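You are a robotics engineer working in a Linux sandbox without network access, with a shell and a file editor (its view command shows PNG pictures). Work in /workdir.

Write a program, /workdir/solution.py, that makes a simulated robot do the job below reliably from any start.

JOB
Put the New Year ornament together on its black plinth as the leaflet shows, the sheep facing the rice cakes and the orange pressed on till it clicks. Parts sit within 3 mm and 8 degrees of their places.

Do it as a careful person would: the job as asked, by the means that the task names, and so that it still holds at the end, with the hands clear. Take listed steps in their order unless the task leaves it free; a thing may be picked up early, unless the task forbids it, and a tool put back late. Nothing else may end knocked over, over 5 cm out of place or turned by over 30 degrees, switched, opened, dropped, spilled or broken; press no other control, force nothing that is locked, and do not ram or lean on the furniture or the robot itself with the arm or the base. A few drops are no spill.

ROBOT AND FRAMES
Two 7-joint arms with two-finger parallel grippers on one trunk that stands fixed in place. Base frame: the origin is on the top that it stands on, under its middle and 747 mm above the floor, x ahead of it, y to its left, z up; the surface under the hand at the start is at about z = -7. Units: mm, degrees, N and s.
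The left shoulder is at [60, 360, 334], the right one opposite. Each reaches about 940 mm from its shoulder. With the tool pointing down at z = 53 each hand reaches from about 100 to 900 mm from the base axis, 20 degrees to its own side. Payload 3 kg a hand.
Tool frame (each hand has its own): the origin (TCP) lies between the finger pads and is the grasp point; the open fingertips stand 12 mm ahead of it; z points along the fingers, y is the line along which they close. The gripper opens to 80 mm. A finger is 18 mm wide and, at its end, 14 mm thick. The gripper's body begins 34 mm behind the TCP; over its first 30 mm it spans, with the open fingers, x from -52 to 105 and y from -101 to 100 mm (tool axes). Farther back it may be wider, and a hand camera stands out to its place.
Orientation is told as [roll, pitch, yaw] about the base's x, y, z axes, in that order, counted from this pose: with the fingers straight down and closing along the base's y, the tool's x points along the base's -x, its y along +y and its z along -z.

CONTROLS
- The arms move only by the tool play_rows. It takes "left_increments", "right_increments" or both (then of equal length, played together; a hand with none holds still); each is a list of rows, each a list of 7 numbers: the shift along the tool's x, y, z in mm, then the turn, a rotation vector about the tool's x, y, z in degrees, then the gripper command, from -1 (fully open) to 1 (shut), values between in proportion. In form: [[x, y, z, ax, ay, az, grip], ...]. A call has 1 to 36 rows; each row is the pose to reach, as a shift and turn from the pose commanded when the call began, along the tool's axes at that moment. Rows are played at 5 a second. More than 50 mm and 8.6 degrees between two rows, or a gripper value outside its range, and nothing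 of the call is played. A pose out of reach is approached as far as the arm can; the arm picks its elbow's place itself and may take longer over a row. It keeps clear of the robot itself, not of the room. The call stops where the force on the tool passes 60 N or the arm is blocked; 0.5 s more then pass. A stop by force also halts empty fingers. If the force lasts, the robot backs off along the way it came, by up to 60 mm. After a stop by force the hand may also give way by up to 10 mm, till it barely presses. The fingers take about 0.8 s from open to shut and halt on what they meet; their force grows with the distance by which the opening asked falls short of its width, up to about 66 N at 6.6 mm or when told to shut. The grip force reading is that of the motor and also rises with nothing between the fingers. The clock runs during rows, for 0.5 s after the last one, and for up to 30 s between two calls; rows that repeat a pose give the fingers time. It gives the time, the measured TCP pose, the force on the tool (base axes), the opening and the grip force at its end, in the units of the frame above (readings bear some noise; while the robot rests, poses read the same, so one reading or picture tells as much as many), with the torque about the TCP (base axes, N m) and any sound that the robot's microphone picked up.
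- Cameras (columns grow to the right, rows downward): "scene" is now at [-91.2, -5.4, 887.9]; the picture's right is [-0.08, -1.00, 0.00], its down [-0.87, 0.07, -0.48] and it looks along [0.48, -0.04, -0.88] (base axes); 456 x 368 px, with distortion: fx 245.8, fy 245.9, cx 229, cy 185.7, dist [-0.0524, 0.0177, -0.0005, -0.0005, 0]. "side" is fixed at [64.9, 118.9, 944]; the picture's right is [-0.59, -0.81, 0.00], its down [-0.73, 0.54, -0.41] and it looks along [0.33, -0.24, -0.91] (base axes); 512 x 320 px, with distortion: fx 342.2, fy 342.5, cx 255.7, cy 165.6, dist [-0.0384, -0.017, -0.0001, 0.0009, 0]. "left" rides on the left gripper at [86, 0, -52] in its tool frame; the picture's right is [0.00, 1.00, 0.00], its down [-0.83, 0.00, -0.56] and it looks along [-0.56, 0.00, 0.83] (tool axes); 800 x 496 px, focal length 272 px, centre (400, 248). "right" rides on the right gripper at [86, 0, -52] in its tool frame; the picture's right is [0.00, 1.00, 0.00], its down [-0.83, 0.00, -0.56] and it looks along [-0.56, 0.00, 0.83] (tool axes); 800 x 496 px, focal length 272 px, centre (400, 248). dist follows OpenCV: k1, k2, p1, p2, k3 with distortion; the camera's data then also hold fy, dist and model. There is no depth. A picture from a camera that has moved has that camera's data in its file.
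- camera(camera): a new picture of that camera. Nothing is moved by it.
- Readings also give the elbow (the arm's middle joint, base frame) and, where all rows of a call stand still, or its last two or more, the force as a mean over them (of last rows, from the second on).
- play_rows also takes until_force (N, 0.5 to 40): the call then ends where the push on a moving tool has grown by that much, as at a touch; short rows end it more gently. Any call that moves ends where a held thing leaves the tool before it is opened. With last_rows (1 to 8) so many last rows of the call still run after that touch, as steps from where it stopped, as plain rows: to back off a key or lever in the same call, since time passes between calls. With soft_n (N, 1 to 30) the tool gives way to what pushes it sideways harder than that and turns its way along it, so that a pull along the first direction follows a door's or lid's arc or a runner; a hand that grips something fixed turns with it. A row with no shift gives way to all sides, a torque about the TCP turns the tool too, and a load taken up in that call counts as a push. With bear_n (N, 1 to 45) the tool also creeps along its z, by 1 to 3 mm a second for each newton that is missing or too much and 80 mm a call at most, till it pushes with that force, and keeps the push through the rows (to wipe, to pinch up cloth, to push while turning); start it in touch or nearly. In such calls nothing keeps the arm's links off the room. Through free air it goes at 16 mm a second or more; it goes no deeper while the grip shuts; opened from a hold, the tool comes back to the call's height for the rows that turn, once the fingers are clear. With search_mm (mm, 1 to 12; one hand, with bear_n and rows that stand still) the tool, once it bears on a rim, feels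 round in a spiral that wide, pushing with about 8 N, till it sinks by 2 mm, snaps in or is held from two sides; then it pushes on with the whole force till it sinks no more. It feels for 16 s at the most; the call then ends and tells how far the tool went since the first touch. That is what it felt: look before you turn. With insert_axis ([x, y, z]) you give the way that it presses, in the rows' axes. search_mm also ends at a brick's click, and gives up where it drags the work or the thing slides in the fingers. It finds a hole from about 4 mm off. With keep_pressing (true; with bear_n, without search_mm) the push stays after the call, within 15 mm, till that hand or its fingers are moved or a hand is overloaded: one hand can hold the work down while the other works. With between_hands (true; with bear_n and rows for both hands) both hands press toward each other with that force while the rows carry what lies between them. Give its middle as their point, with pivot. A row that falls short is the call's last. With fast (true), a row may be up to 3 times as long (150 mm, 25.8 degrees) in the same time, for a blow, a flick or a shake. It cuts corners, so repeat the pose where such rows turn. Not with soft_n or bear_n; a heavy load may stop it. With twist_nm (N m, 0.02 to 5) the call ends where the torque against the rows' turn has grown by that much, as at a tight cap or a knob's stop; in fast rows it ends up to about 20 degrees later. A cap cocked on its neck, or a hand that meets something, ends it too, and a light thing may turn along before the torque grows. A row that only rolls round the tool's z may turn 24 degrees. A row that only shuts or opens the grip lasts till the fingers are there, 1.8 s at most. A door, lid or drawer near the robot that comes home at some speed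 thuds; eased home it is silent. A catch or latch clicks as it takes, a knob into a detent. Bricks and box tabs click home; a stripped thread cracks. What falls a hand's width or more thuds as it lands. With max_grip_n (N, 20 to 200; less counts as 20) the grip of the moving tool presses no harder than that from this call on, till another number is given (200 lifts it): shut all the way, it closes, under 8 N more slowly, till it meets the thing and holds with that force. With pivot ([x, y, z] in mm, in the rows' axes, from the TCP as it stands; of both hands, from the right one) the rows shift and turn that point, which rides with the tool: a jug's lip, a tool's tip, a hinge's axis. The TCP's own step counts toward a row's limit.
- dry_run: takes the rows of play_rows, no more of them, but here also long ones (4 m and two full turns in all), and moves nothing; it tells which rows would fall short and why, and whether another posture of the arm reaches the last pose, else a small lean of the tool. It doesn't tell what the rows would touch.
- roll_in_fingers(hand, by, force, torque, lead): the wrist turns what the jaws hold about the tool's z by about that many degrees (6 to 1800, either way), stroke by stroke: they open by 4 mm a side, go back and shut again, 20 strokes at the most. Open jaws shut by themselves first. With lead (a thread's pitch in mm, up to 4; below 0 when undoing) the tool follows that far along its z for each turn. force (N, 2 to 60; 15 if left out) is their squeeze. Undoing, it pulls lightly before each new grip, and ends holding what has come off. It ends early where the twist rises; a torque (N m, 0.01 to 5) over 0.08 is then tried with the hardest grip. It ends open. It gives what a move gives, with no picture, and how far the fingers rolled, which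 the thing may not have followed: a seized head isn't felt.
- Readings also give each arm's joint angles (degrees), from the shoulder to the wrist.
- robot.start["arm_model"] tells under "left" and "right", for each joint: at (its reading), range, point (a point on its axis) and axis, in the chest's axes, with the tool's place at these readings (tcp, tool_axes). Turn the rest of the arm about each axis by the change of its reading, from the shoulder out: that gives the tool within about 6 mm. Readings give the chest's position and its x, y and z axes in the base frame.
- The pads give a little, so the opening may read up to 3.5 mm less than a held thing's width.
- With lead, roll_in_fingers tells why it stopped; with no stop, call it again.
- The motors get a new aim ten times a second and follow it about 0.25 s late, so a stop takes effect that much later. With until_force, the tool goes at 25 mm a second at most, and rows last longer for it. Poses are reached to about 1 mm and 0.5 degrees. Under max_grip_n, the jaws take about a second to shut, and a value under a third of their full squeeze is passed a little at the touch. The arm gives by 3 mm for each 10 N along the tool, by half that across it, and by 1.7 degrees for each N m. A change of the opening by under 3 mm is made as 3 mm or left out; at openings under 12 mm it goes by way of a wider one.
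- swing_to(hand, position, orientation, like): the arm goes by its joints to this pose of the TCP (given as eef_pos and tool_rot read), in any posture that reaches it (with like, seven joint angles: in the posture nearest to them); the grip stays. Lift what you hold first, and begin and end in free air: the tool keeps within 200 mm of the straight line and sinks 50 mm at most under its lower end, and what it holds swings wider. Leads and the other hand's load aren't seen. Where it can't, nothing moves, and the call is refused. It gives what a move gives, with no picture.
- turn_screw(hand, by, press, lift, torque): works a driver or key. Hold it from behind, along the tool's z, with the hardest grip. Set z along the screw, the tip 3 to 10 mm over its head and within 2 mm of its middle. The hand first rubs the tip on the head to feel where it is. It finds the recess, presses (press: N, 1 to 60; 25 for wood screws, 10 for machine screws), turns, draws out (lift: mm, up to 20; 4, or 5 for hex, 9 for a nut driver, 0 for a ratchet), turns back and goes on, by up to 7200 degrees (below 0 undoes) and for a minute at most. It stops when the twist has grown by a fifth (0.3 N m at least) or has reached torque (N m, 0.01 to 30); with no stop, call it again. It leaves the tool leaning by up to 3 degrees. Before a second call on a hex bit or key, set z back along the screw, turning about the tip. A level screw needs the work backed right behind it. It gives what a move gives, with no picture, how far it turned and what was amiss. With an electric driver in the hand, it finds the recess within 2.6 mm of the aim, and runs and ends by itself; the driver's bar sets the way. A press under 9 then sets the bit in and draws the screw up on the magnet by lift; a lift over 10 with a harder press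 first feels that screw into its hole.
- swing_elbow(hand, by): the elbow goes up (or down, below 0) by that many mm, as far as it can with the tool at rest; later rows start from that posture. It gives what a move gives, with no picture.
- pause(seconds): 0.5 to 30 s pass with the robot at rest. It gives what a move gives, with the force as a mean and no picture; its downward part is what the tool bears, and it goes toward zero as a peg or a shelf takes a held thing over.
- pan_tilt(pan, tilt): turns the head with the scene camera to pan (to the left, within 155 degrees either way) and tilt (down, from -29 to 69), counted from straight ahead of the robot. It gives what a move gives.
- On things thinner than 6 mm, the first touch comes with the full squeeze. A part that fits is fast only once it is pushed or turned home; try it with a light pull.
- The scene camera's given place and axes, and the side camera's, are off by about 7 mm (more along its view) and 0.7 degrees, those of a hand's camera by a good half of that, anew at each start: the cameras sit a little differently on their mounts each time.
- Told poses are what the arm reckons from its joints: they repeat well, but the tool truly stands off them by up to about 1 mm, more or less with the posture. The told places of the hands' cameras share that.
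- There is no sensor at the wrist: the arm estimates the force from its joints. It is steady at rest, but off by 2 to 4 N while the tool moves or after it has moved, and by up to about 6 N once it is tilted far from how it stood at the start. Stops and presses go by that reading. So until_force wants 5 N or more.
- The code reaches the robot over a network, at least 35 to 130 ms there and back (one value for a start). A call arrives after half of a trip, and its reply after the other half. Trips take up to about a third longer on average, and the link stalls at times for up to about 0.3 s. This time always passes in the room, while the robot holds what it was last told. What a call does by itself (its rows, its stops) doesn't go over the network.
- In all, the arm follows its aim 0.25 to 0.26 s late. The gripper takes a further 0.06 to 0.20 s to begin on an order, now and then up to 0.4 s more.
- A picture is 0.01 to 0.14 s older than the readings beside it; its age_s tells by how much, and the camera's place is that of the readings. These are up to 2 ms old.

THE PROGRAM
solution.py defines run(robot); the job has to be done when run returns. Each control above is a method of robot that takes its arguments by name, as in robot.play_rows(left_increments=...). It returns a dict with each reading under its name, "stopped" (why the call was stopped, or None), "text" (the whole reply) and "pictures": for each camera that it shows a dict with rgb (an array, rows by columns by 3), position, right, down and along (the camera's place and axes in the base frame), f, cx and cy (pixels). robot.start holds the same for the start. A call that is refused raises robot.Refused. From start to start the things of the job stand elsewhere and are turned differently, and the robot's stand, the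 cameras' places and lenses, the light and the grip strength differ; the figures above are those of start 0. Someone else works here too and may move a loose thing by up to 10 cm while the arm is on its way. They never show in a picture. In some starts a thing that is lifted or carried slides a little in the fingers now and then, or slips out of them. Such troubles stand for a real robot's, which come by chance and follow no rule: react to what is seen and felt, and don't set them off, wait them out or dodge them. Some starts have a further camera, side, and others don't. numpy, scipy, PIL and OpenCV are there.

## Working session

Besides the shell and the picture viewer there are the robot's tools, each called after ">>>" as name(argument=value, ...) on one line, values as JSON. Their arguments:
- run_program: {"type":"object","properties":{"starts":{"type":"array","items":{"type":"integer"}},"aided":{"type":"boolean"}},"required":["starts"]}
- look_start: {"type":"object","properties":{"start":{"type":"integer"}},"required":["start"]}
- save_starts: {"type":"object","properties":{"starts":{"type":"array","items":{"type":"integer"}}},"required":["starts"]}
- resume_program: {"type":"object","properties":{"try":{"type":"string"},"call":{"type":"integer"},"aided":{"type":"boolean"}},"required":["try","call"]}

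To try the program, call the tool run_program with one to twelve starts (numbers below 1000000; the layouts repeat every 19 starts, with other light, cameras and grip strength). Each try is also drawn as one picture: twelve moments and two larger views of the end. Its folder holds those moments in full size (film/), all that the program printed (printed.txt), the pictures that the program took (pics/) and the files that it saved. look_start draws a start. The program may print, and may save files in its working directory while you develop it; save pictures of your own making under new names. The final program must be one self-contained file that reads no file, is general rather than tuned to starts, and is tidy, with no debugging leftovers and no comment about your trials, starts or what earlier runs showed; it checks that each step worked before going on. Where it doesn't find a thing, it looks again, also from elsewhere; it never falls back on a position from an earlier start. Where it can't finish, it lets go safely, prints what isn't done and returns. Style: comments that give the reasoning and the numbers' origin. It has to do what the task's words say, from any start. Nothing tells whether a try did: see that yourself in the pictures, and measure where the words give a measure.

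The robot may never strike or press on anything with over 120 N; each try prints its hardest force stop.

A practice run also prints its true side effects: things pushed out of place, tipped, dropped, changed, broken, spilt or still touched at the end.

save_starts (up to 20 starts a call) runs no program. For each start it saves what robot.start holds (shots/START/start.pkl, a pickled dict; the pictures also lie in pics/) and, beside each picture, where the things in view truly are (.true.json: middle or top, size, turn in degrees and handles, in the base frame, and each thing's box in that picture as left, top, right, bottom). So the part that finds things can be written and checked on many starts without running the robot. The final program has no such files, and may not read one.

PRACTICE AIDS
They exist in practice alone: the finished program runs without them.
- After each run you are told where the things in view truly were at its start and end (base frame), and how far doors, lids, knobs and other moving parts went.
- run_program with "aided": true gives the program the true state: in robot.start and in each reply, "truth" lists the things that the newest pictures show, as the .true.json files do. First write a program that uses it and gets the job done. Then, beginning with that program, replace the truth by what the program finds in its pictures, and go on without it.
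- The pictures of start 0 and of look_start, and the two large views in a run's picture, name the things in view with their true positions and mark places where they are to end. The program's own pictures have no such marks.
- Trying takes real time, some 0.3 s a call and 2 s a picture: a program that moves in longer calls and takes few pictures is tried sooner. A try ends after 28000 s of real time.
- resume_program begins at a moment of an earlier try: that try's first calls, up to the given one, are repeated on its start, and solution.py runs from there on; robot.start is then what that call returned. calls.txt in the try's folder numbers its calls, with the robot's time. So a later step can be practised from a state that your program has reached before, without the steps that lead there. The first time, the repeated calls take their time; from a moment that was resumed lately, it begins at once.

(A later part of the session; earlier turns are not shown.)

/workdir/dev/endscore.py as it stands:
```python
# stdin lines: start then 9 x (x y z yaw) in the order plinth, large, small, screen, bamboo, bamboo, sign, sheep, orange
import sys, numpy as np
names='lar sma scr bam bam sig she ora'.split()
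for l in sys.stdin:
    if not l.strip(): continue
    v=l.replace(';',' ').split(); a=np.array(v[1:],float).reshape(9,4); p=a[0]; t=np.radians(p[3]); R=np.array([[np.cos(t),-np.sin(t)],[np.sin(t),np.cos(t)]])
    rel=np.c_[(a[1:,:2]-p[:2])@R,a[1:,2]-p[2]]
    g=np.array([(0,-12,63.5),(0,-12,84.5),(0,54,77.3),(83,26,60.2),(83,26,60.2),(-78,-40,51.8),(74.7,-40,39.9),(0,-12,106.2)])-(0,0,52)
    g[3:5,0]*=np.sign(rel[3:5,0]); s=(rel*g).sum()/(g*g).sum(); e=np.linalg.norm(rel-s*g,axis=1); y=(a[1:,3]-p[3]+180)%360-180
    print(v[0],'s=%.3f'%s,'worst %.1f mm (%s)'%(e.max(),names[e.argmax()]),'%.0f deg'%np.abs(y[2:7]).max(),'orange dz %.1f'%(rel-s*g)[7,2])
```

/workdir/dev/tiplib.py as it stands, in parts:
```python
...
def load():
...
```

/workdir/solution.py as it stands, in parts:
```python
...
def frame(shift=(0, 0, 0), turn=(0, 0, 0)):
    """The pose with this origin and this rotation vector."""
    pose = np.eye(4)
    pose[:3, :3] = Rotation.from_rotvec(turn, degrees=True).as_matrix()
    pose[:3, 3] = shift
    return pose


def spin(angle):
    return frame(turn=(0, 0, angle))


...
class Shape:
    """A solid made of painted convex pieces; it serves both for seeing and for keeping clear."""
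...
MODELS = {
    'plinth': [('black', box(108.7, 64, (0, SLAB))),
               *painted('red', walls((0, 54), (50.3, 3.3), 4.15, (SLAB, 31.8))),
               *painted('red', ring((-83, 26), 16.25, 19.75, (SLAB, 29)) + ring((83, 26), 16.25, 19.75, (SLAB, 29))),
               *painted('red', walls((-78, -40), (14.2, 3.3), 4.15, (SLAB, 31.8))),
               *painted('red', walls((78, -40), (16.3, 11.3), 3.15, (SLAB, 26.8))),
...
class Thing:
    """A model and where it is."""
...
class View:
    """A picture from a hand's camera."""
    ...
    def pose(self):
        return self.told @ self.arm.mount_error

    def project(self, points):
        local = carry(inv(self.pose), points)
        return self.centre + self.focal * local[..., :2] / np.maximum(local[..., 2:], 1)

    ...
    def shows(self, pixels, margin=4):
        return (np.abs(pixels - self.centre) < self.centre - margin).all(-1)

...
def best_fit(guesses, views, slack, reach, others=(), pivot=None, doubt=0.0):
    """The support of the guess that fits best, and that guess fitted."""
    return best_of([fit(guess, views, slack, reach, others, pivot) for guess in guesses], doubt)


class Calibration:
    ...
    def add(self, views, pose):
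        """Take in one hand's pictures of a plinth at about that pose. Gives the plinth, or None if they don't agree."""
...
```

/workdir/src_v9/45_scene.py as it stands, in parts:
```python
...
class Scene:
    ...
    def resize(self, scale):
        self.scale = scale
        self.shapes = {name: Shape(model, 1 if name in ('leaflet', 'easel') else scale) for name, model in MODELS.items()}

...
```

```bash
cd /workdir && cp solution.py dev/solution_044.py && python3 dev/endscore.py <<'E'
97 285 -87 44 165; 288 -75 55 140; 288 -76 76 129; 271 -138 69 165; 357 -133 52 166; 200 -90 52 163; 369 -70 44 165; 225 -30 32 165; 288 -76 97 45
98 264 -61 43 -150; 258 -51 54 -86; 259 -51 75 161; 290 -106 68 -150; 346 -43 51 -150; 208 -123 51 -150; 309 10 43 -150; 183 -64 32 -150; 259 -51 96 30
99 318 1 47 164; 321 12 57 -89; 321 13 77 16; 303 -48 71 164; 236 -1 54 164; 386 -44 54 161; 399 17 47 164; 260 57 35 164; 321 12 98 -71
100 287 -66 50 -36; 280 -75 61 -161; 280 -76 82 16; 318 -23 75 -36; 368 -93 58 -37; 236 3 58 -36; 203 -53 50 -36; 324 -140 38 -36; 280 -75 103 126
101 273 -68 46 -106; 262 -65 56 -90; 262 -65 76 -155; 322 -81 70 -106; 318 0 53 -104; 275 -150 53 -108; 256 13 46 -106; 217 -125 34 -106; 262 -65 97 81
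102 280 -16 45 173; 282 -4 56 -97; 282 -4 76 -88; 274 -68 69 173; 197 -30 53 172; 357 -51 53 173; 360 13 45 173; 213 32 33 173; 282 -4 97 39
103 282 74 42 -160; 278 85 53 -54; 279 85 73 -105; 300 27 66 -160; 364 79 50 -159; 217 24 50 -160; 338 135 42 -160; 203 85 31 -160; 278 85 94 -6
104 251 -49 47 104; 263 -46 59 24; 262 -46 79 53; 200 -62 72 104; 247 -134 55 105; 206 23 55 103; 309 -114 47 104; 271 32 36 104; 263 -46 101 43
105 204 -87 43 -77; 192 -90 55 -98; 192 -89 76 -21; 256 -75 69 -77; 210 0 52 -75; 247 -162 52 -78; 148 -20 43 -78; 181 -169 31 -77; 192 -90 98 -108
106 280 -50 43 82; 292 -52 54 156; 292 -52 74 -39; 228 -43 67 82; 266 33 51 82; 244 -127 51 82; 309 -131 43 82; 328 17 31 82; 292 -52 96 -145
107 263 -3 44 -127; 253 4 56 -149; 254 3 76 176; 304 -35 69 -127; 234 -83 52 -128; 331 45 52 -127; 277 81 44 -127; 188 -38 33 -127; 253 4 97 -81
108 300 -70 44 -145; 293 -60 56 -169; 293 -60 76 138; 331 -113 69 -145; 382 -43 52 -144; 248 -138 52 -146; 340 8 44 -145; 217 -80 32 -145; 293 -60 98 -29
E
ls runs/044_start105 | head; grep -c . runs/044_start105/calls.txt; grep -n "until_force.: 15\|until_force=15" runs/044_start105/calls.txt | cut -c1-200 | head; sed -n 100,103p runs/044_start105/calls.txt | cut -c1-220; for s in 97 98 99 100 101 102 103 104 105 106 107 108; do echo $s $(grep -o -i "thud\|snap\|click\|crack" runs/044_start$s/calls.txt | sort | uniq -c | tr '\n' ' '); done
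```

```text
97 s=0.979 worst 1.1 mm (sig) 2 deg orange dz -0.1
98 s=0.963 worst 1.1 mm (ora) 0 deg orange dz 0.8
99 s=0.943 worst 1.3 mm (sma) 3 deg orange dz -0.1
100 s=0.979 worst 1.1 mm (she) 1 deg orange dz -0.1
101 s=0.941 worst 1.1 mm (sig) 2 deg orange dz 0.0
102 s=0.970 worst 1.2 mm (bam) 1 deg orange dz -0.5
103 s=0.944 worst 1.3 mm (bam) 1 deg orange dz 0.8
104 s=0.984 worst 1.3 mm (sig) 1 deg orange dz 0.7
105 s=1.001 worst 1.3 mm (bam) 2 deg orange dz 0.7
106 s=0.974 worst 1.1 mm (sig) 0 deg orange dz 0.2
107 s=0.972 worst 1.4 mm (bam) 1 deg orange dz 0.3
108 s=0.991 worst 1.4 mm (sig) 1 deg orange dz 0.3
calls.txt
film
film.png
pics
printed.txt
solution.py
498
100 182.0 s camera
101 183.8 s dry_run
102 185.3 s play_rows
103 185.4 s camera
97
98
99
100
101
102
103
104
105
106
107
108
```

View /workdir/runs/044_start107/film.png

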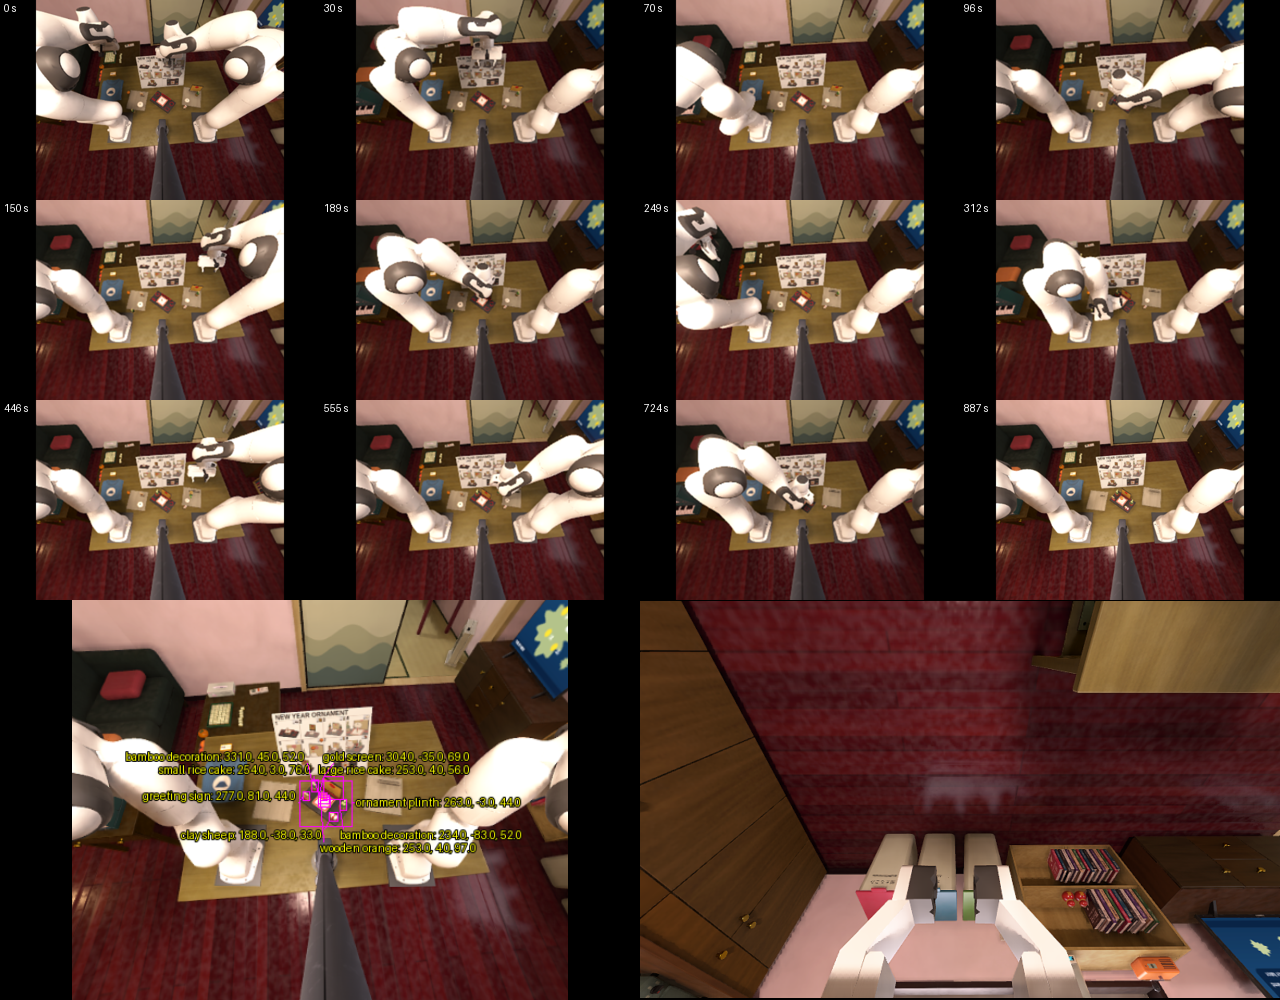

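```bash
cd /workdir && mkdir -p v && ls runs/044_start105/pics | tail -4; ls runs/044_start105/pics | wc -l; cat > dev/ends.py <<'E'
import sys, glob, cv2, numpy as np
tiles=[]
for d in sorted(glob.glob(f'runs/{sys.argv[1]}_start*'), key=lambda d:int(d.split('start')[1])):
    ps=sorted(p for p in glob.glob(d+'/pics/*') if p.endswith(('.png','.jpg')) and ('left' in p or 'right' in p))
    im=cv2.imread(ps[-1])[100:340,260:540]; im=cv2.resize(im,None,fx=1.4,fy=1.4,interpolation=cv2.INTER_CUBIC)
    cv2.putText(im,d.split('start')[1]+' '+ps[-1].split('/')[-1],(4,16),0,0.5,(0,255,255),1); tiles.append(im)
while len(tiles)%4: tiles.append(0*tiles[0])
cv2.imwrite('v/ends.png',np.vstack([np.hstack(tiles[k:k+4]) for k in range(0,len(tiles),4)]))
E
python3 dev/ends.py 044
```

```text
530_left.json
530_left.png
539_left.json
539_left.png
228
```

View /workdir/v/ends.png

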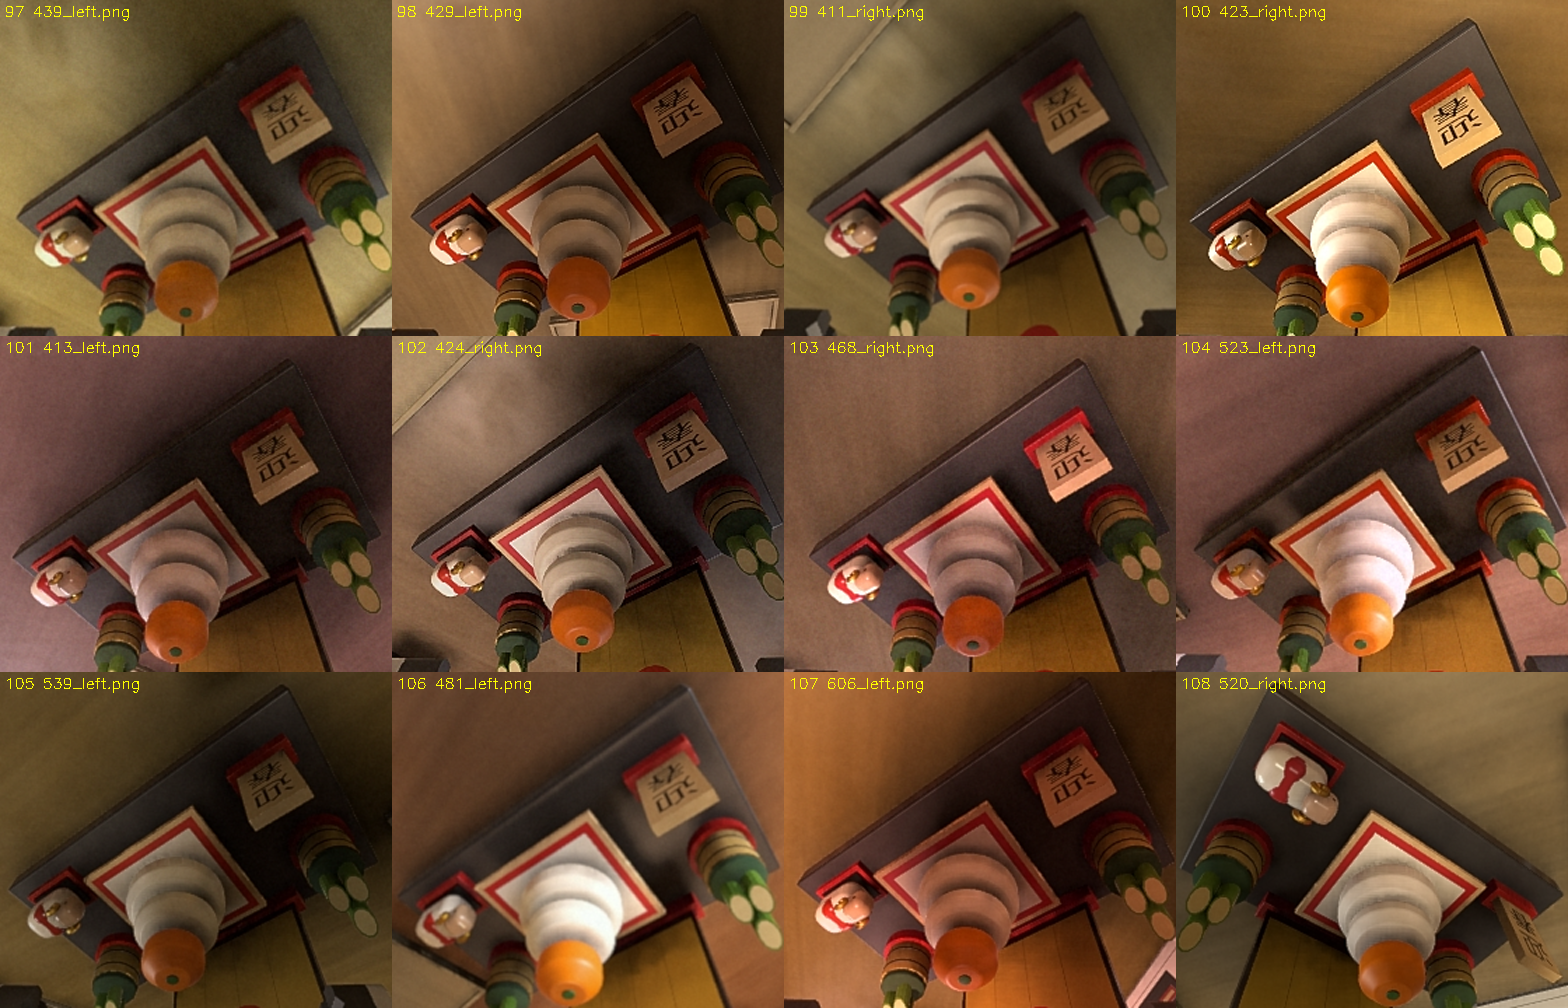

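```bash
cd /workdir && export OMP_NUM_THREADS=1 OPENBLAS_NUM_THREADS=1 && cat runs/044_start105/pics/539_left.json | head -c 600; echo; cat > /tmp/pl.py <<'E'
import sys, glob, json, types
exec(open('/workdir/solution.py').read())
from PIL import Image
d=sys.argv[1]; s=float(sys.argv[2]); A=eval(sys.argv[3]); B=eval(sys.argv[4])
sh=Shape(MODELS['plinth'],s)
def P(a): return Thing('plinth',sh,frame((a[0],a[1],a[2]-52*s))@spin(a[3]))
out=[]
for p in sorted(glob.glob(d+'/pics/*.png')):
    if not ('left' in p or 'right' in p): continue
    j=json.load(open(p[:-3]+'json')); j['rgb']=np.array(Image.open(p).convert('RGB'))
    arm=types.SimpleNamespace(pose=frame((0,0,2000)),gap=80,held=None,mount_error=np.eye(4))
    v=View(j,arm)
    if not v.shows(v.project(P(A).middle),30): continue
    gs=[P(np.add(A,np.subtract(B,A)*k)) for k in (0,.25,.5,.75,1)]
    try: sc,t=best_fit(gs,[v],(6,6,5,.7,.7,3),7)
    except Exception: continue
    if sc>.3: out.append('%s(%.0f,%.0f)'%(p.split('/')[-1][:5],*t.pose[:2,3]))
print(' '.join(out))
E
python3 /tmp/pl.py runs/044_start105 1.0 '(225,-92,43,-77)' '(204,-87,43,-77)'
```

```text
{"position": [74.7, -33.7, 220.1], "right": [0.3902, 0.9207, 0.0012], "down": [0.7625, -0.3238, 0.5601], "along": [0.5162, -0.2176, -0.8284], "f": 272.0, "cx": 400.0, "cy": 248.0, "age_s": 0.04}
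014_l(225,-98) 018_l(226,-98) 022_l(221,-96) 480_r(206,-87) 482_r(206,-87) 491_r(206,-87) 519_l(210,-84)
```

>>> run_program(starts=[109,110,111,112,113,114,115,116,117,118,119,120], aided=false)

```text
start 109: the program ran to its end; ended at 944 s after 668 calls; force stops 1, the hardest at 60 N; side effects: none; picture: runs/045_start109/film.png
truly, at the start (base frame, mm): 
truly, at the end (base frame, mm): ornament plinth middle [267.0, -16.0, 44.0], turned -177.0 degrees; large rice cake middle [266.0, -5.0, 55.0], turned -103.0 degrees; small rice cake middle [267.0, -5.0, 74.0], turned -126.0 degrees; gold screen middle [270.0, -66.0, 68.0], turned -177.0 degrees; bamboo decoration middle [192.0, -44.0, 52.0], turned -177.0 degrees; bamboo decoration middle [345.0, -36.0, 52.0], turned -176.0 degrees; greeting sign middle [358.0, 238.0, 31.0], turned -84.0 degrees; clay sheep middle [378.0, -289.0, 20.0], turned 61.0 degrees; wooden orange middle [378.0, 174.0, 7.0], turned -17.0 degrees
orange: the fingers did not get round the orange
orange: the fingers did not get round the orange
orange: the fingers did not get round the orange
orange: the fingers did not get round the orange
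orange: the fingers did not get round the orange
orange: the fingers did not get round the orange
orange: the fingers did not get round the orange
orange: the fingers did not get round the orange
orange: the fingers did not get round the orange
orange: the fingers did not get round the orange
orange: the fingers did not get round the orange
orange: the fingers did not get round the orange
orange: the fingers did not get round the orange
orange: the fingers did not get round the orange
Not done: the orange could not be put in its place; the orange is not in its place; the sign is not in its place; the sheep is not in its place; the orange was not heard to click

start 110: the program ran to its end; ended at 665 s after 435 calls; force stops 0; side effects: none; picture: runs/045_start110/film.png
truly, at the start (base frame, mm): ornament plinth middle [273.0, 44.0, 50.0], turned -3.0 degrees; large rice cake middle [392.0, 205.0, 16.0], turned -1.0 degrees; small rice cake middle [304.0, -303.0, 14.0], turned -1.0 degrees; gold screen middle [370.0, -190.0, 61.0], turned -1.0 degrees; bamboo decoration middle [465.0, 285.0, 38.0], turned -149.0 degrees; bamboo decoration middle [457.0, -259.0, 38.0], turned -82.0 degrees; greeting sign middle [393.0, 299.0, 36.0], turned -1.0 degrees; clay sheep middle [232.0, -178.0, 18.0], turned -63.0 degrees; wooden orange middle [245.0, 309.0, 10.0], turned -76.0 degrees; ornament leaflet middle [575.0, 21.0, 131.0], turned -94.0 degrees; blue t-shirt middle [482.0, 507.0, 10.0], its own corners (two of the hem, then the upper outer ends) [[602.0, 529.0, 10.0], [601.0, 462.0, 7.0], [510.0, 433.0, 8.0], [515.0, 579.0, 10.0]], the middle of its top edge [606.0, 506.0, 6.0], 27% lying open; yuzu soap middle [681.0, 508.0, 10.0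], turned -91.0 degrees; rice cake board middle [353.0, 250.0, 10.0], turned -1.0 degrees; gold screen board middle [349.0, -254.0, 10.0], turned -1.0 degrees
truly, at the end (base frame, mm): ornament plinth middle [273.0, 41.0, 50.0], turned -3.0 degrees; large rice cake middle [273.0, 29.0, 61.0], turned -37.0 degrees; small rice cake middle [272.0, 30.0, 82.0], turned -56.0 degrees; gold screen middle [276.0, 95.0, 75.0], turned -3.0 degrees; bamboo decoration middle [356.0, 63.0, 58.0], turned -3.0 degrees; bamboo decoration middle [192.0, 71.0, 58.0], turned -2.0 degrees; greeting sign middle [194.0, 6.0, 50.0], turned -3.0 degrees; clay sheep middle [345.0, -2.0, 38.0], turned -3.0 degrees; wooden orange middle [273.0, 29.0, 104.0], turned -2.0 degrees
small cake: the small cake is not where it was
The ornament is together.

start 111: the program ran to its end; ended at 650 s after 465 calls; force stops 0; side effects: none; picture: runs/045_start111/film.png
truly, at the start (base frame, mm): ornament plinth middle [285.0, 115.0, 41.0], turned 17.0 degrees; large rice cake middle [319.0, 306.0, 9.0], turned -108.0 degrees; small rice cake middle [212.0, -63.0, 7.0], turned -109.0 degrees; gold screen middle [294.0, -154.0, 51.0], turned -109.0 degrees; bamboo decoration middle [418.0, 443.0, 30.0], turned -96.0 degrees; bamboo decoration middle [176.0, -221.0, 30.0], turned 171.0 degrees; greeting sign middle [403.0, 279.0, 28.0], turned -108.0 degrees; clay sheep middle [253.0, -114.0, 17.0], turned -56.0 degrees; wooden orange middle [496.0, 344.0, 4.0], turned -174.0 degrees; ornament leaflet middle [543.0, 74.0, 125.0], turned -107.0 degrees; blue t-shirt middle [570.0, 565.0, 3.0], its own corners (two of the hem, then the upper outer ends) [[692.0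, 557.0, 4.0], [675.0, 493.0, 1.0], [580.0, 487.0, 2.0], [619.0, 627.0, 4.0]], the middle of its top edge [690.0, 535.0, 0.0], 27% lying open; rice cake board middle [370.0, 328.0, 3.0], turned -108.0 degrees; gold screen board middle [243.0, -117.0, 3.0], turned -109.0 degrees; yuzu soap middle [764.0, 519.0, 5.0], turned -104.0 degrees
truly, at the end (base frame, mm): ornament plinth middle [287.0, 116.0, 41.0], turned 17.0 degrees; large rice cake middle [290.0, 105.0, 51.0], turned -69.0 degrees; small rice cake middle [290.0, 105.0, 71.0], turned -115.0 degrees; gold screen middle [273.0, 164.0, 64.0], turned 17.0 degrees; bamboo decoration middle [353.0, 161.0, 48.0], turned 15.0 degrees; bamboo decoration middle [206.0, 117.0, 48.0], turned 17.0 degrees; greeting sign middle [227.0, 59.0, 41.0], turned 17.0 degrees; clay sheep middle [364.0, 100.0, 30.0], turned 17.0 degrees; wooden orange middle [290.0, 105.0, 91.0], turned -148.0 degrees
The ornament is together.

start 112: the program ran to its end; ended at 741 s after 480 calls; force stops 0; side effects: none; picture: runs/045_start112/film.png
truly, at the start (base frame, mm): 
truly, at the end (base frame, mm): ornament plinth middle [309.0, -99.0, 46.0], turned 113.0 degrees; large rice cake middle [320.0, -94.0, 57.0], turned 35.0 degrees; small rice cake middle [320.0, -95.0, 77.0], turned 64.0 degrees; gold screen middle [261.0, -119.0, 70.0], turned 113.0 degrees; bamboo decoration middle [255.0, -35.0, 54.0], turned 112.0 degrees; bamboo decoration middle [318.0, -182.0, 54.0], turned 115.0 degrees; greeting sign middle [374.0, -153.0, 46.0], turned 113.0 degrees; clay sheep middle [316.0, -18.0, 34.0], turned 113.0 degrees; wooden orange middle [320.0, -94.0, 98.0], turned 179.0 degrees
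sheep: the sheep slipped out of the fingers
The ornament is together.

start 113: the program ran to its end; ended at 758 s after 489 calls; force stops 0; side effects: none; picture: runs/045_start113/film.png
truly, at the start (base frame, mm): ornament plinth middle [294.0, -125.0, 50.0], turned 103.0 degrees; large rice cake middle [265.0, 87.0, 17.0], turned -89.0 degrees; small rice cake middle [368.0, -344.0, 15.0], turned -85.0 degrees; gold screen middle [484.0, -396.0, 61.0], turned -85.0 degrees; bamboo decoration middle [194.0, 181.0, 39.0], turned 112.0 degrees; bamboo decoration middle [367.0, -399.0, 44.0], turned 140.0 degrees; greeting sign middle [357.0, 88.0, 36.0], turned -89.0 degrees; clay sheep middle [439.0, -443.0, 25.0], turned 31.0 degrees; wooden orange middle [301.0, 172.0, 17.0], turned 170.0 degrees; ornament leaflet middle [577.0, -71.0, 132.0], turned -77.0 degrees; gold screen board middle [420.0, -382.0, 11.0], turned -85.0 degrees; rice cake board middle [308.0, 126.0, 11.0], turned -89.0 degrees; blue t-shirt middle [375.0, 403.0, 11.0], its own corners (two of the hem, then the upper outer ends) [[487.0, 452.0, 11.0], [502.0, 387.0, 8.0], [420.0, 338.0, 9.0], [391.0, 480.0, 11.0]], the middle of its top edge [497.0, 431.0, 7.0], 27% lying open; yuzu soap middle [569.0, 450.0, 29.0], turned 109.0 degrees
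truly, at the end (base frame, mm): ornament plinth middle [304.0, -183.0, 50.0], turned 102.0 degrees; large rice cake middle [315.0, -180.0, 61.0], turned -179.0 degrees; small rice cake middle [315.0, -180.0, 81.0], turned 159.0 degrees; gold screen middle [253.0, -194.0, 75.0], turned 102.0 degrees; bamboo decoration middle [262.0, -109.0, 58.0], turned 101.0 degrees; bamboo decoration middle [296.0, -266.0, 58.0], turned 103.0 degrees; greeting sign middle [357.0, -248.0, 50.0], turned 102.0 degrees; clay sheep middle [326.0, -103.0, 38.0], turned 102.0 degrees; wooden orange middle [315.0, -180.0, 102.0], turned -157.0 degrees
Inspection: the bamboo does not sit in its place
The ornament is together.

start 114: the program ran to its end; ended at 581 s after 395 calls; force stops 0; side effects: none; picture: runs/045_start114/film.png
truly, at the start (base frame, mm): ornament plinth middle [352.0, -97.0, 42.0], turned 7.0 degrees; large rice cake middle [294.0, 104.0, 9.0], turned -81.0 degrees; small rice cake middle [356.0, -311.0, 8.0], turned -81.0 degrees; gold screen middle [472.0, -355.0, 53.0], turned -81.0 degrees; bamboo decoration middle [381.0, 53.0, 31.0], turned 26.0 degrees; bamboo decoration middle [520.0, -327.0, 31.0], turned -40.0 degrees; greeting sign middle [383.0, 118.0, 29.0], turned -81.0 degrees; clay sheep middle [450.0, -236.0, 12.0], turned 22.0 degrees; wooden orange middle [253.0, 240.0, 4.0], turned 164.0 degrees; ornament leaflet middle [593.0, -62.0, 126.0], turned -82.0 degrees; yuzu soap middle [611.0, 456.0, 12.0], turned -81.0 degrees; blue t-shirt middle [415.0, 420.0, 4.0], its own corners (two of the hem, then the upper outer ends) [[529.0, 462.0, 4.0], [540.0, 397.0, 1.0], [455.0, 353.0, 2.0], [435.0, 497.0, 4.0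]], the middle of its top edge [537.0, 441.0, 0.0], 27% lying open; gold screen board middle [409.0, -346.0, 4.0], turned -81.0 degrees; rice cake board middle [330.0, 148.0, 4.0], turned -81.0 degrees
truly, at the end (base frame, mm): ornament plinth middle [357.0, -96.0, 42.0], turned 7.0 degrees; large rice cake middle [358.0, -107.0, 53.0], turned 34.0 degrees; small rice cake middle [358.0, -107.0, 72.0], turned -87.0 degrees; gold screen middle [350.0, -46.0, 66.0], turned 7.0 degrees; bamboo decoration middle [276.0, -82.0, 50.0], turned 8.0 degrees; bamboo decoration middle [431.0, -62.0, 50.0], turned 5.0 degrees; greeting sign middle [289.0, -143.0, 42.0], turned 7.0 degrees; clay sheep middle [432.0, -125.0, 31.0], turned 7.0 degrees; wooden orange middle [358.0, -108.0, 93.0], turned 6.0 degrees
small cake: the small cake is not where it was
The ornament is together.

start 115: the program ran to its end; ended at 156 s after 69 calls; force stops 0; side effects: none; picture: runs/045_start115/film.png
truly, at the start (base frame, mm): ornament plinth middle [216.0, 79.0, 49.0], turned 108.0 degrees; large rice cake middle [253.0, 262.0, 15.0], turned -80.0 degrees; small rice cake middle [308.0, -136.0, 13.0], turned -84.0 degrees; gold screen middle [428.0, -187.0, 60.0], turned -84.0 degrees; bamboo decoration middle [292.0, 416.0, 37.0], turned 134.0 degrees; bamboo decoration middle [483.0, -221.0, 37.0], turned -57.0 degrees; greeting sign middle [345.0, 278.0, 35.0], turned -80.0 degrees; clay sheep middle [374.0, -139.0, 23.0], turned 100.0 degrees; wooden orange middle [321.0, 192.0, 9.0], turned 13.0 degrees; ornament leaflet middle [553.0, 99.0, 130.0], turned -82.0 degrees; blue t-shirt middle [368.0, 582.0, 9.0], its own corners (two of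 the hem, then the upper outer ends) [[482.0, 627.0, 9.0], [494.0, 561.0, 6.0], [409.0, 516.0, 7.0], [386.0, 659.0, 9.0]], the middle of its top edge [490.0, 606.0, 5.0], 27% lying open; yuzu soap middle [563.0, 622.0, 9.0], turned -80.0 degrees; rice cake board middle [289.0, 309.0, 9.0], turned -80.0 degrees; gold screen board middle [362.0, -174.0, 9.0], turned -84.0 degrees
truly, at the end (base frame, mm): ornament plinth middle [135.0, 41.0, 49.0], turned 115.0 degrees; large rice cake middle [253.0, 262.0, 15.0], turned -80.0 degrees; small rice cake middle [308.0, -136.0, 13.0], turned -84.0 degrees; gold screen middle [428.0, -187.0, 60.0], turned -84.0 degrees; bamboo decoration middle [292.0, 416.0, 37.0], turned 134.0 degrees; bamboo decoration middle [483.0, -221.0, 37.0], turned -57.0 degrees; greeting sign middle [345.0, 278.0, 35.0], turned -80.0 degrees; clay sheep middle [374.0, -139.0, 23.0], turned 100.0 degrees; wooden orange middle [321.0, 192.0, 9.0], turned 13.0 degrees
Not done: the plinth was not found; the screen is not in its place; the bamboo is not in its place; the bamboo is not in its place; the large cake is not in its place; the small cake is not in its place; the orange is not in its place; the sign is not in its place; the sheep is not in its place; the orange was not heard to click

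start 116: the program ran to its end; ended at 613 s after 410 calls; force stops 0; side effects: none; picture: runs/045_start116/film.png
truly, at the start (base frame, mm): ornament plinth middle [288.0, -88.0, 44.0], turned 165.0 degrees; large rice cake middle [312.0, 132.0, 10.0], turned -105.0 degrees; small rice cake middle [262.0, -328.0, 8.0], turned -77.0 degrees; gold screen middle [385.0, -365.0, 55.0], turned -77.0 degrees; bamboo decoration middle [258.0, 258.0, 33.0], turned 109.0 degrees; bamboo decoration middle [444.0, -495.0, 9.0], turned -169.0 degrees; greeting sign middle [402.0, 108.0, 30.0], turned -105.0 degrees; clay sheep middle [293.0, -253.0, 13.0], turned 52.0 degrees; wooden orange middle [342.0, 46.0, 5.0], turned 48.0 degrees; ornament leaflet middle [571.0, -103.0, 126.0], turned -93.0 degrees; yuzu soap middle [703.0, 400.0, 5.0], turned -93.0 degrees; blue t-shirt middle [504.0, 406.0, 4.0], its own corners (two of the hem, then the upper outer ends) [[625.0, 424.0, 5.0], [621.0, 357.0, 2.0], [529.0, 332.0, 3.0], [539.0, 477.0, 5.0]], the middle of its top edge [628.0, 401.0, 1.0], 27% lying open; rice cake board middle [365.0, 158.0, 5.0], turned -105.0 degrees; gold screen board middle [319.0, -360.0, 5.0], turned -77.0 degrees
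truly, at the end (base frame, mm): ornament plinth middle [286.0, -87.0, 44.0], turned 165.0 degrees; large rice cake middle [289.0, -76.0, 55.0], turned -86.0 degrees; small rice cake middle [289.0, -76.0, 76.0], turned 127.0 degrees; gold screen middle [272.0, -138.0, 69.0], turned 165.0 degrees; bamboo decoration middle [358.0, -133.0, 52.0], turned 166.0 degrees; bamboo decoration middle [201.0, -91.0, 52.0], turned 164.0 degrees; greeting sign middle [369.0, -69.0, 44.0], turned 165.0 degrees; clay sheep middle [225.0, -31.0, 32.0], turned 165.0 degrees; wooden orange middle [289.0, -76.0, 97.0], turned 51.0 degrees
The ornament is together.

start 117: the program ran to its end; ended at 686 s after 445 calls; force stops 0; side effects: none; picture: runs/045_start117/film.png
truly, at the start (base frame, mm): ornament plinth middle [265.0, -60.0, 43.0], turned -150.0 degrees; large rice cake middle [236.0, 191.0, 10.0], turned -85.0 degrees; small rice cake middle [267.0, -226.0, 8.0], turned -85.0 degrees; gold screen middle [383.0, -279.0, 54.0], turned -85.0 degrees; bamboo decoration middle [240.0, 128.0, 32.0], turned -6.0 degrees; bamboo decoration middle [300.0, -310.0, 38.0], turned 163.0 degrees; greeting sign middle [327.0, 199.0, 30.0], turned -85.0 degrees; clay sheep middle [317.0, -366.0, 13.0], turned -3.0 degrees; wooden orange middle [300.0, 131.0, 5.0], turned 171.0 degrees; ornament leaflet middle [520.0, -70.0, 126.0], turned -86.0 degrees; rice cake board middle [276.0, 233.0, 5.0], turned -85.0 degrees; blue t-shirt middle [379.0, 499.0, 5.0], its own corners (two of the hem, then the upper outer ends) [[496.0, 532.0, 5.0], [502.0, 466.0, 2.0], [414.0, 429.0, 3.0], [404.0, 574.0, 5.0]], the middle of its top edge [503.0, 510.0, 1.0],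 27% lying open; gold screen board middle [319.0, -265.0, 5.0], turned -85.0 degrees; yuzu soap middle [577.0, 520.0, 6.0], turned -85.0 degrees
truly, at the end (base frame, mm): ornament plinth middle [267.0, -58.0, 43.0], turned -150.0 degrees; large rice cake middle [262.0, -48.0, 54.0], turned -168.0 degrees; small rice cake middle [262.0, -48.0, 75.0], turned -98.0 degrees; gold screen middle [293.0, -103.0, 68.0], turned -149.0 degrees; bamboo decoration middle [349.0, -39.0, 51.0], turned -151.0 degrees; bamboo decoration middle [211.0, -120.0, 51.0], turned -150.0 degrees; greeting sign middle [312.0, 13.0, 43.0], turned -150.0 degrees; clay sheep middle [186.0, -61.0, 32.0], turned -150.0 degrees; wooden orange middle [261.0, -48.0, 96.0], turned -179.0 degrees
The ornament is together.

start 118: the program ran to its end; ended at 626 s after 406 calls; force stops 0; side effects: none; picture: runs/045_start118/film.png
truly, at the start (base frame, mm): ornament plinth middle [318.0, 1.0, 47.0], turned 164.0 degrees; large rice cake middle [335.0, 158.0, 14.0], turned -98.0 degrees; small rice cake middle [249.0, -276.0, 12.0], turned -86.0 degrees; gold screen middle [361.0, -331.0, 57.0], turned -86.0 degrees; bamboo decoration middle [298.0, 304.0, 35.0], turned -76.0 degrees; bamboo decoration middle [315.0, -359.0, 41.0], turned -33.0 degrees; greeting sign middle [424.0, 145.0, 33.0], turned -98.0 degrees; clay sheep middle [229.0, -389.0, 22.0], turned 8.0 degrees; wooden orange middle [507.0, 255.0, 9.0], turned 15.0 degrees; ornament leaflet middle [569.0, -64.0, 130.0], turned -101.0 degrees; blue t-shirt middle [544.0, 423.0, 9.0], its own corners (two of the hem, then the upper outer ends) [[667.0, 429.0, 9.0], [657.0, 363.0, 6.0], [563.0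, 347.0, 7.0], [587.0, 491.0, 9.0]], the middle of its top edge [668.0, 406.0, 5.0], 27% lying open; yuzu soap middle [742.0, 399.0, 27.0], turned 85.0 degrees; rice cake board middle [383.0, 189.0, 9.0], turned -98.0 degrees
truly, at the end (base frame, mm): ornament plinth middle [320.0, -1.0, 47.0], turned 164.0 degrees; large rice cake middle [324.0, 10.0, 57.0], turned 143.0 degrees; small rice cake middle [324.0, 10.0, 77.0], turned 26.0 degrees; gold screen middle [306.0, -50.0, 71.0], turned 164.0 degrees; bamboo decoration middle [238.0, -2.0, 54.0], turned 164.0 degrees; bamboo decoration middle [389.0, -46.0, 54.0], turned 164.0 degrees; greeting sign middle [402.0, 15.0, 47.0], turned 164.0 degrees; clay sheep middle [263.0, 55.0, 35.0], turned 164.0 degrees; wooden orange middle [323.0, 10.0, 98.0], turned 76.0 degrees
The ornament is together.

start 119: the program ran to its end; ended at 517 s after 374 calls; force stops 0; side effects: none; picture: runs/045_start119/film.png
truly, at the start (base frame, mm): ornament plinth middle [290.0, -69.0, 50.0], turned -36.0 degrees; large rice cake middle [231.0, 174.0, 16.0], turned -75.0 degrees; small rice cake middle [341.0, -281.0, 14.0], turned -73.0 degrees; gold screen middle [467.0, -309.0, 61.0], turned -73.0 degrees; bamboo decoration middle [259.0, 98.0, 38.0], turned -4.0 degrees; bamboo decoration middle [419.0, -360.0, 44.0], turned 95.0 degrees; greeting sign middle [321.0, 198.0, 36.0], turned -75.0 degrees; clay sheep middle [412.0, -305.0, 24.0], turned 22.0 degrees; wooden orange middle [364.0, 299.0, 11.0], turned 81.0 degrees; ornament leaflet middle [545.0, 35.0, 131.0], turned -75.0 degrees; rice cake board middle [264.0, 223.0, 11.0], turned -75.0 degrees; gold screen board middle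 [401.0, -309.0, 11.0], turned -73.0 degrees; blue t-shirt middle [325.0, 483.0, 10.0], its own corners (two of the hem, then the upper outer ends) [[435.0, 537.0, 10.0], [452.0, 472.0, 7.0], [372.0, 420.0, 8.0], [337.0, 561.0, 10.0]], the middle of its top edge [445.0, 516.0, 6.0], 27% lying open
truly, at the end (base frame, mm): ornament plinth middle [292.0, -70.0, 50.0], turned -36.0 degrees; large rice cake middle [286.0, -80.0, 61.0], turned 16.0 degrees; small rice cake middle [285.0, -80.0, 82.0], turned 16.0 degrees; gold screen middle [324.0, -28.0, 75.0], turned -36.0 degrees; bamboo decoration middle [373.0, -98.0, 58.0], turned -38.0 degrees; bamboo decoration middle [242.0, -2.0, 58.0], turned -35.0 degrees; greeting sign middle [207.0, -57.0, 50.0], turned -36.0 degrees; clay sheep middle [329.0, -145.0, 38.0], turned -36.0 degrees; wooden orange middle [285.0, -80.0, 103.0], turned -37.0 degrees
The ornament is together.

start 120: the program ran to its end; ended at 791 s after 466 calls; force stops 0; side effects: none; picture: runs/045_start120/film.png
truly, at the start (base frame, mm): ornament plinth middle [274.0, -64.0, 46.0], turned -106.0 degrees; large rice cake middle [295.0, 161.0, 13.0], turned -81.0 degrees; small rice cake middle [360.0, -244.0, 11.0], turned -86.0 degrees; gold screen middle [472.0, -298.0, 56.0], turned -86.0 degrees; bamboo decoration middle [255.0, 242.0, 40.0], turned -170.0 degrees; bamboo decoration middle [438.0, -337.0, 40.0], turned 97.0 degrees; greeting sign middle [383.0, 176.0, 32.0], turned -81.0 degrees; clay sheep middle [429.0, -228.0, 21.0], turned -28.0 degrees; wooden orange middle [345.0, 311.0, 8.0], turned 33.0 degrees; ornament leaflet middle [592.0, 2.0, 129.0], turned -79.0 degrees; yuzu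 soap middle [610.0, 534.0, 8.0], turned -81.0 degrees; blue t-shirt middle [414.0, 499.0, 8.0], its own corners (two of the hem, then the upper outer ends) [[529.0, 541.0, 8.0], [539.0, 475.0, 5.0], [454.0, 431.0, 6.0], [435.0, 576.0, 8.0]], the middle of its top edge [537.0, 519.0, 4.0], 27% lying open; rice cake board middle [330.0, 205.0, 8.0], turned -81.0 degrees; gold screen board middle [410.0, -283.0, 8.0], turned -86.0 degrees
truly, at the end (base frame, mm): ornament plinth middle [224.0, -82.0, 46.0], turned -103.0 degrees; large rice cake middle [213.0, -79.0, 56.0], turned 5.0 degrees; small rice cake middle [214.0, -79.0, 76.0], turned 20.0 degrees; gold screen middle [273.0, -93.0, 70.0], turned -103.0 degrees; bamboo decoration middle [266.0, -11.0, 53.0], turned -101.0 degrees; bamboo decoration middle [230.0, -164.0, 53.0], turned -105.0 degrees; greeting sign middle [204.0, -2.0, 46.0], turned -104.0 degrees; clay sheep middle [171.0, -142.0, 34.0], turned -103.0 degrees; wooden orange middle [213.0, -79.0, 97.0], turned 82.0 degrees
The ornament is together.
```

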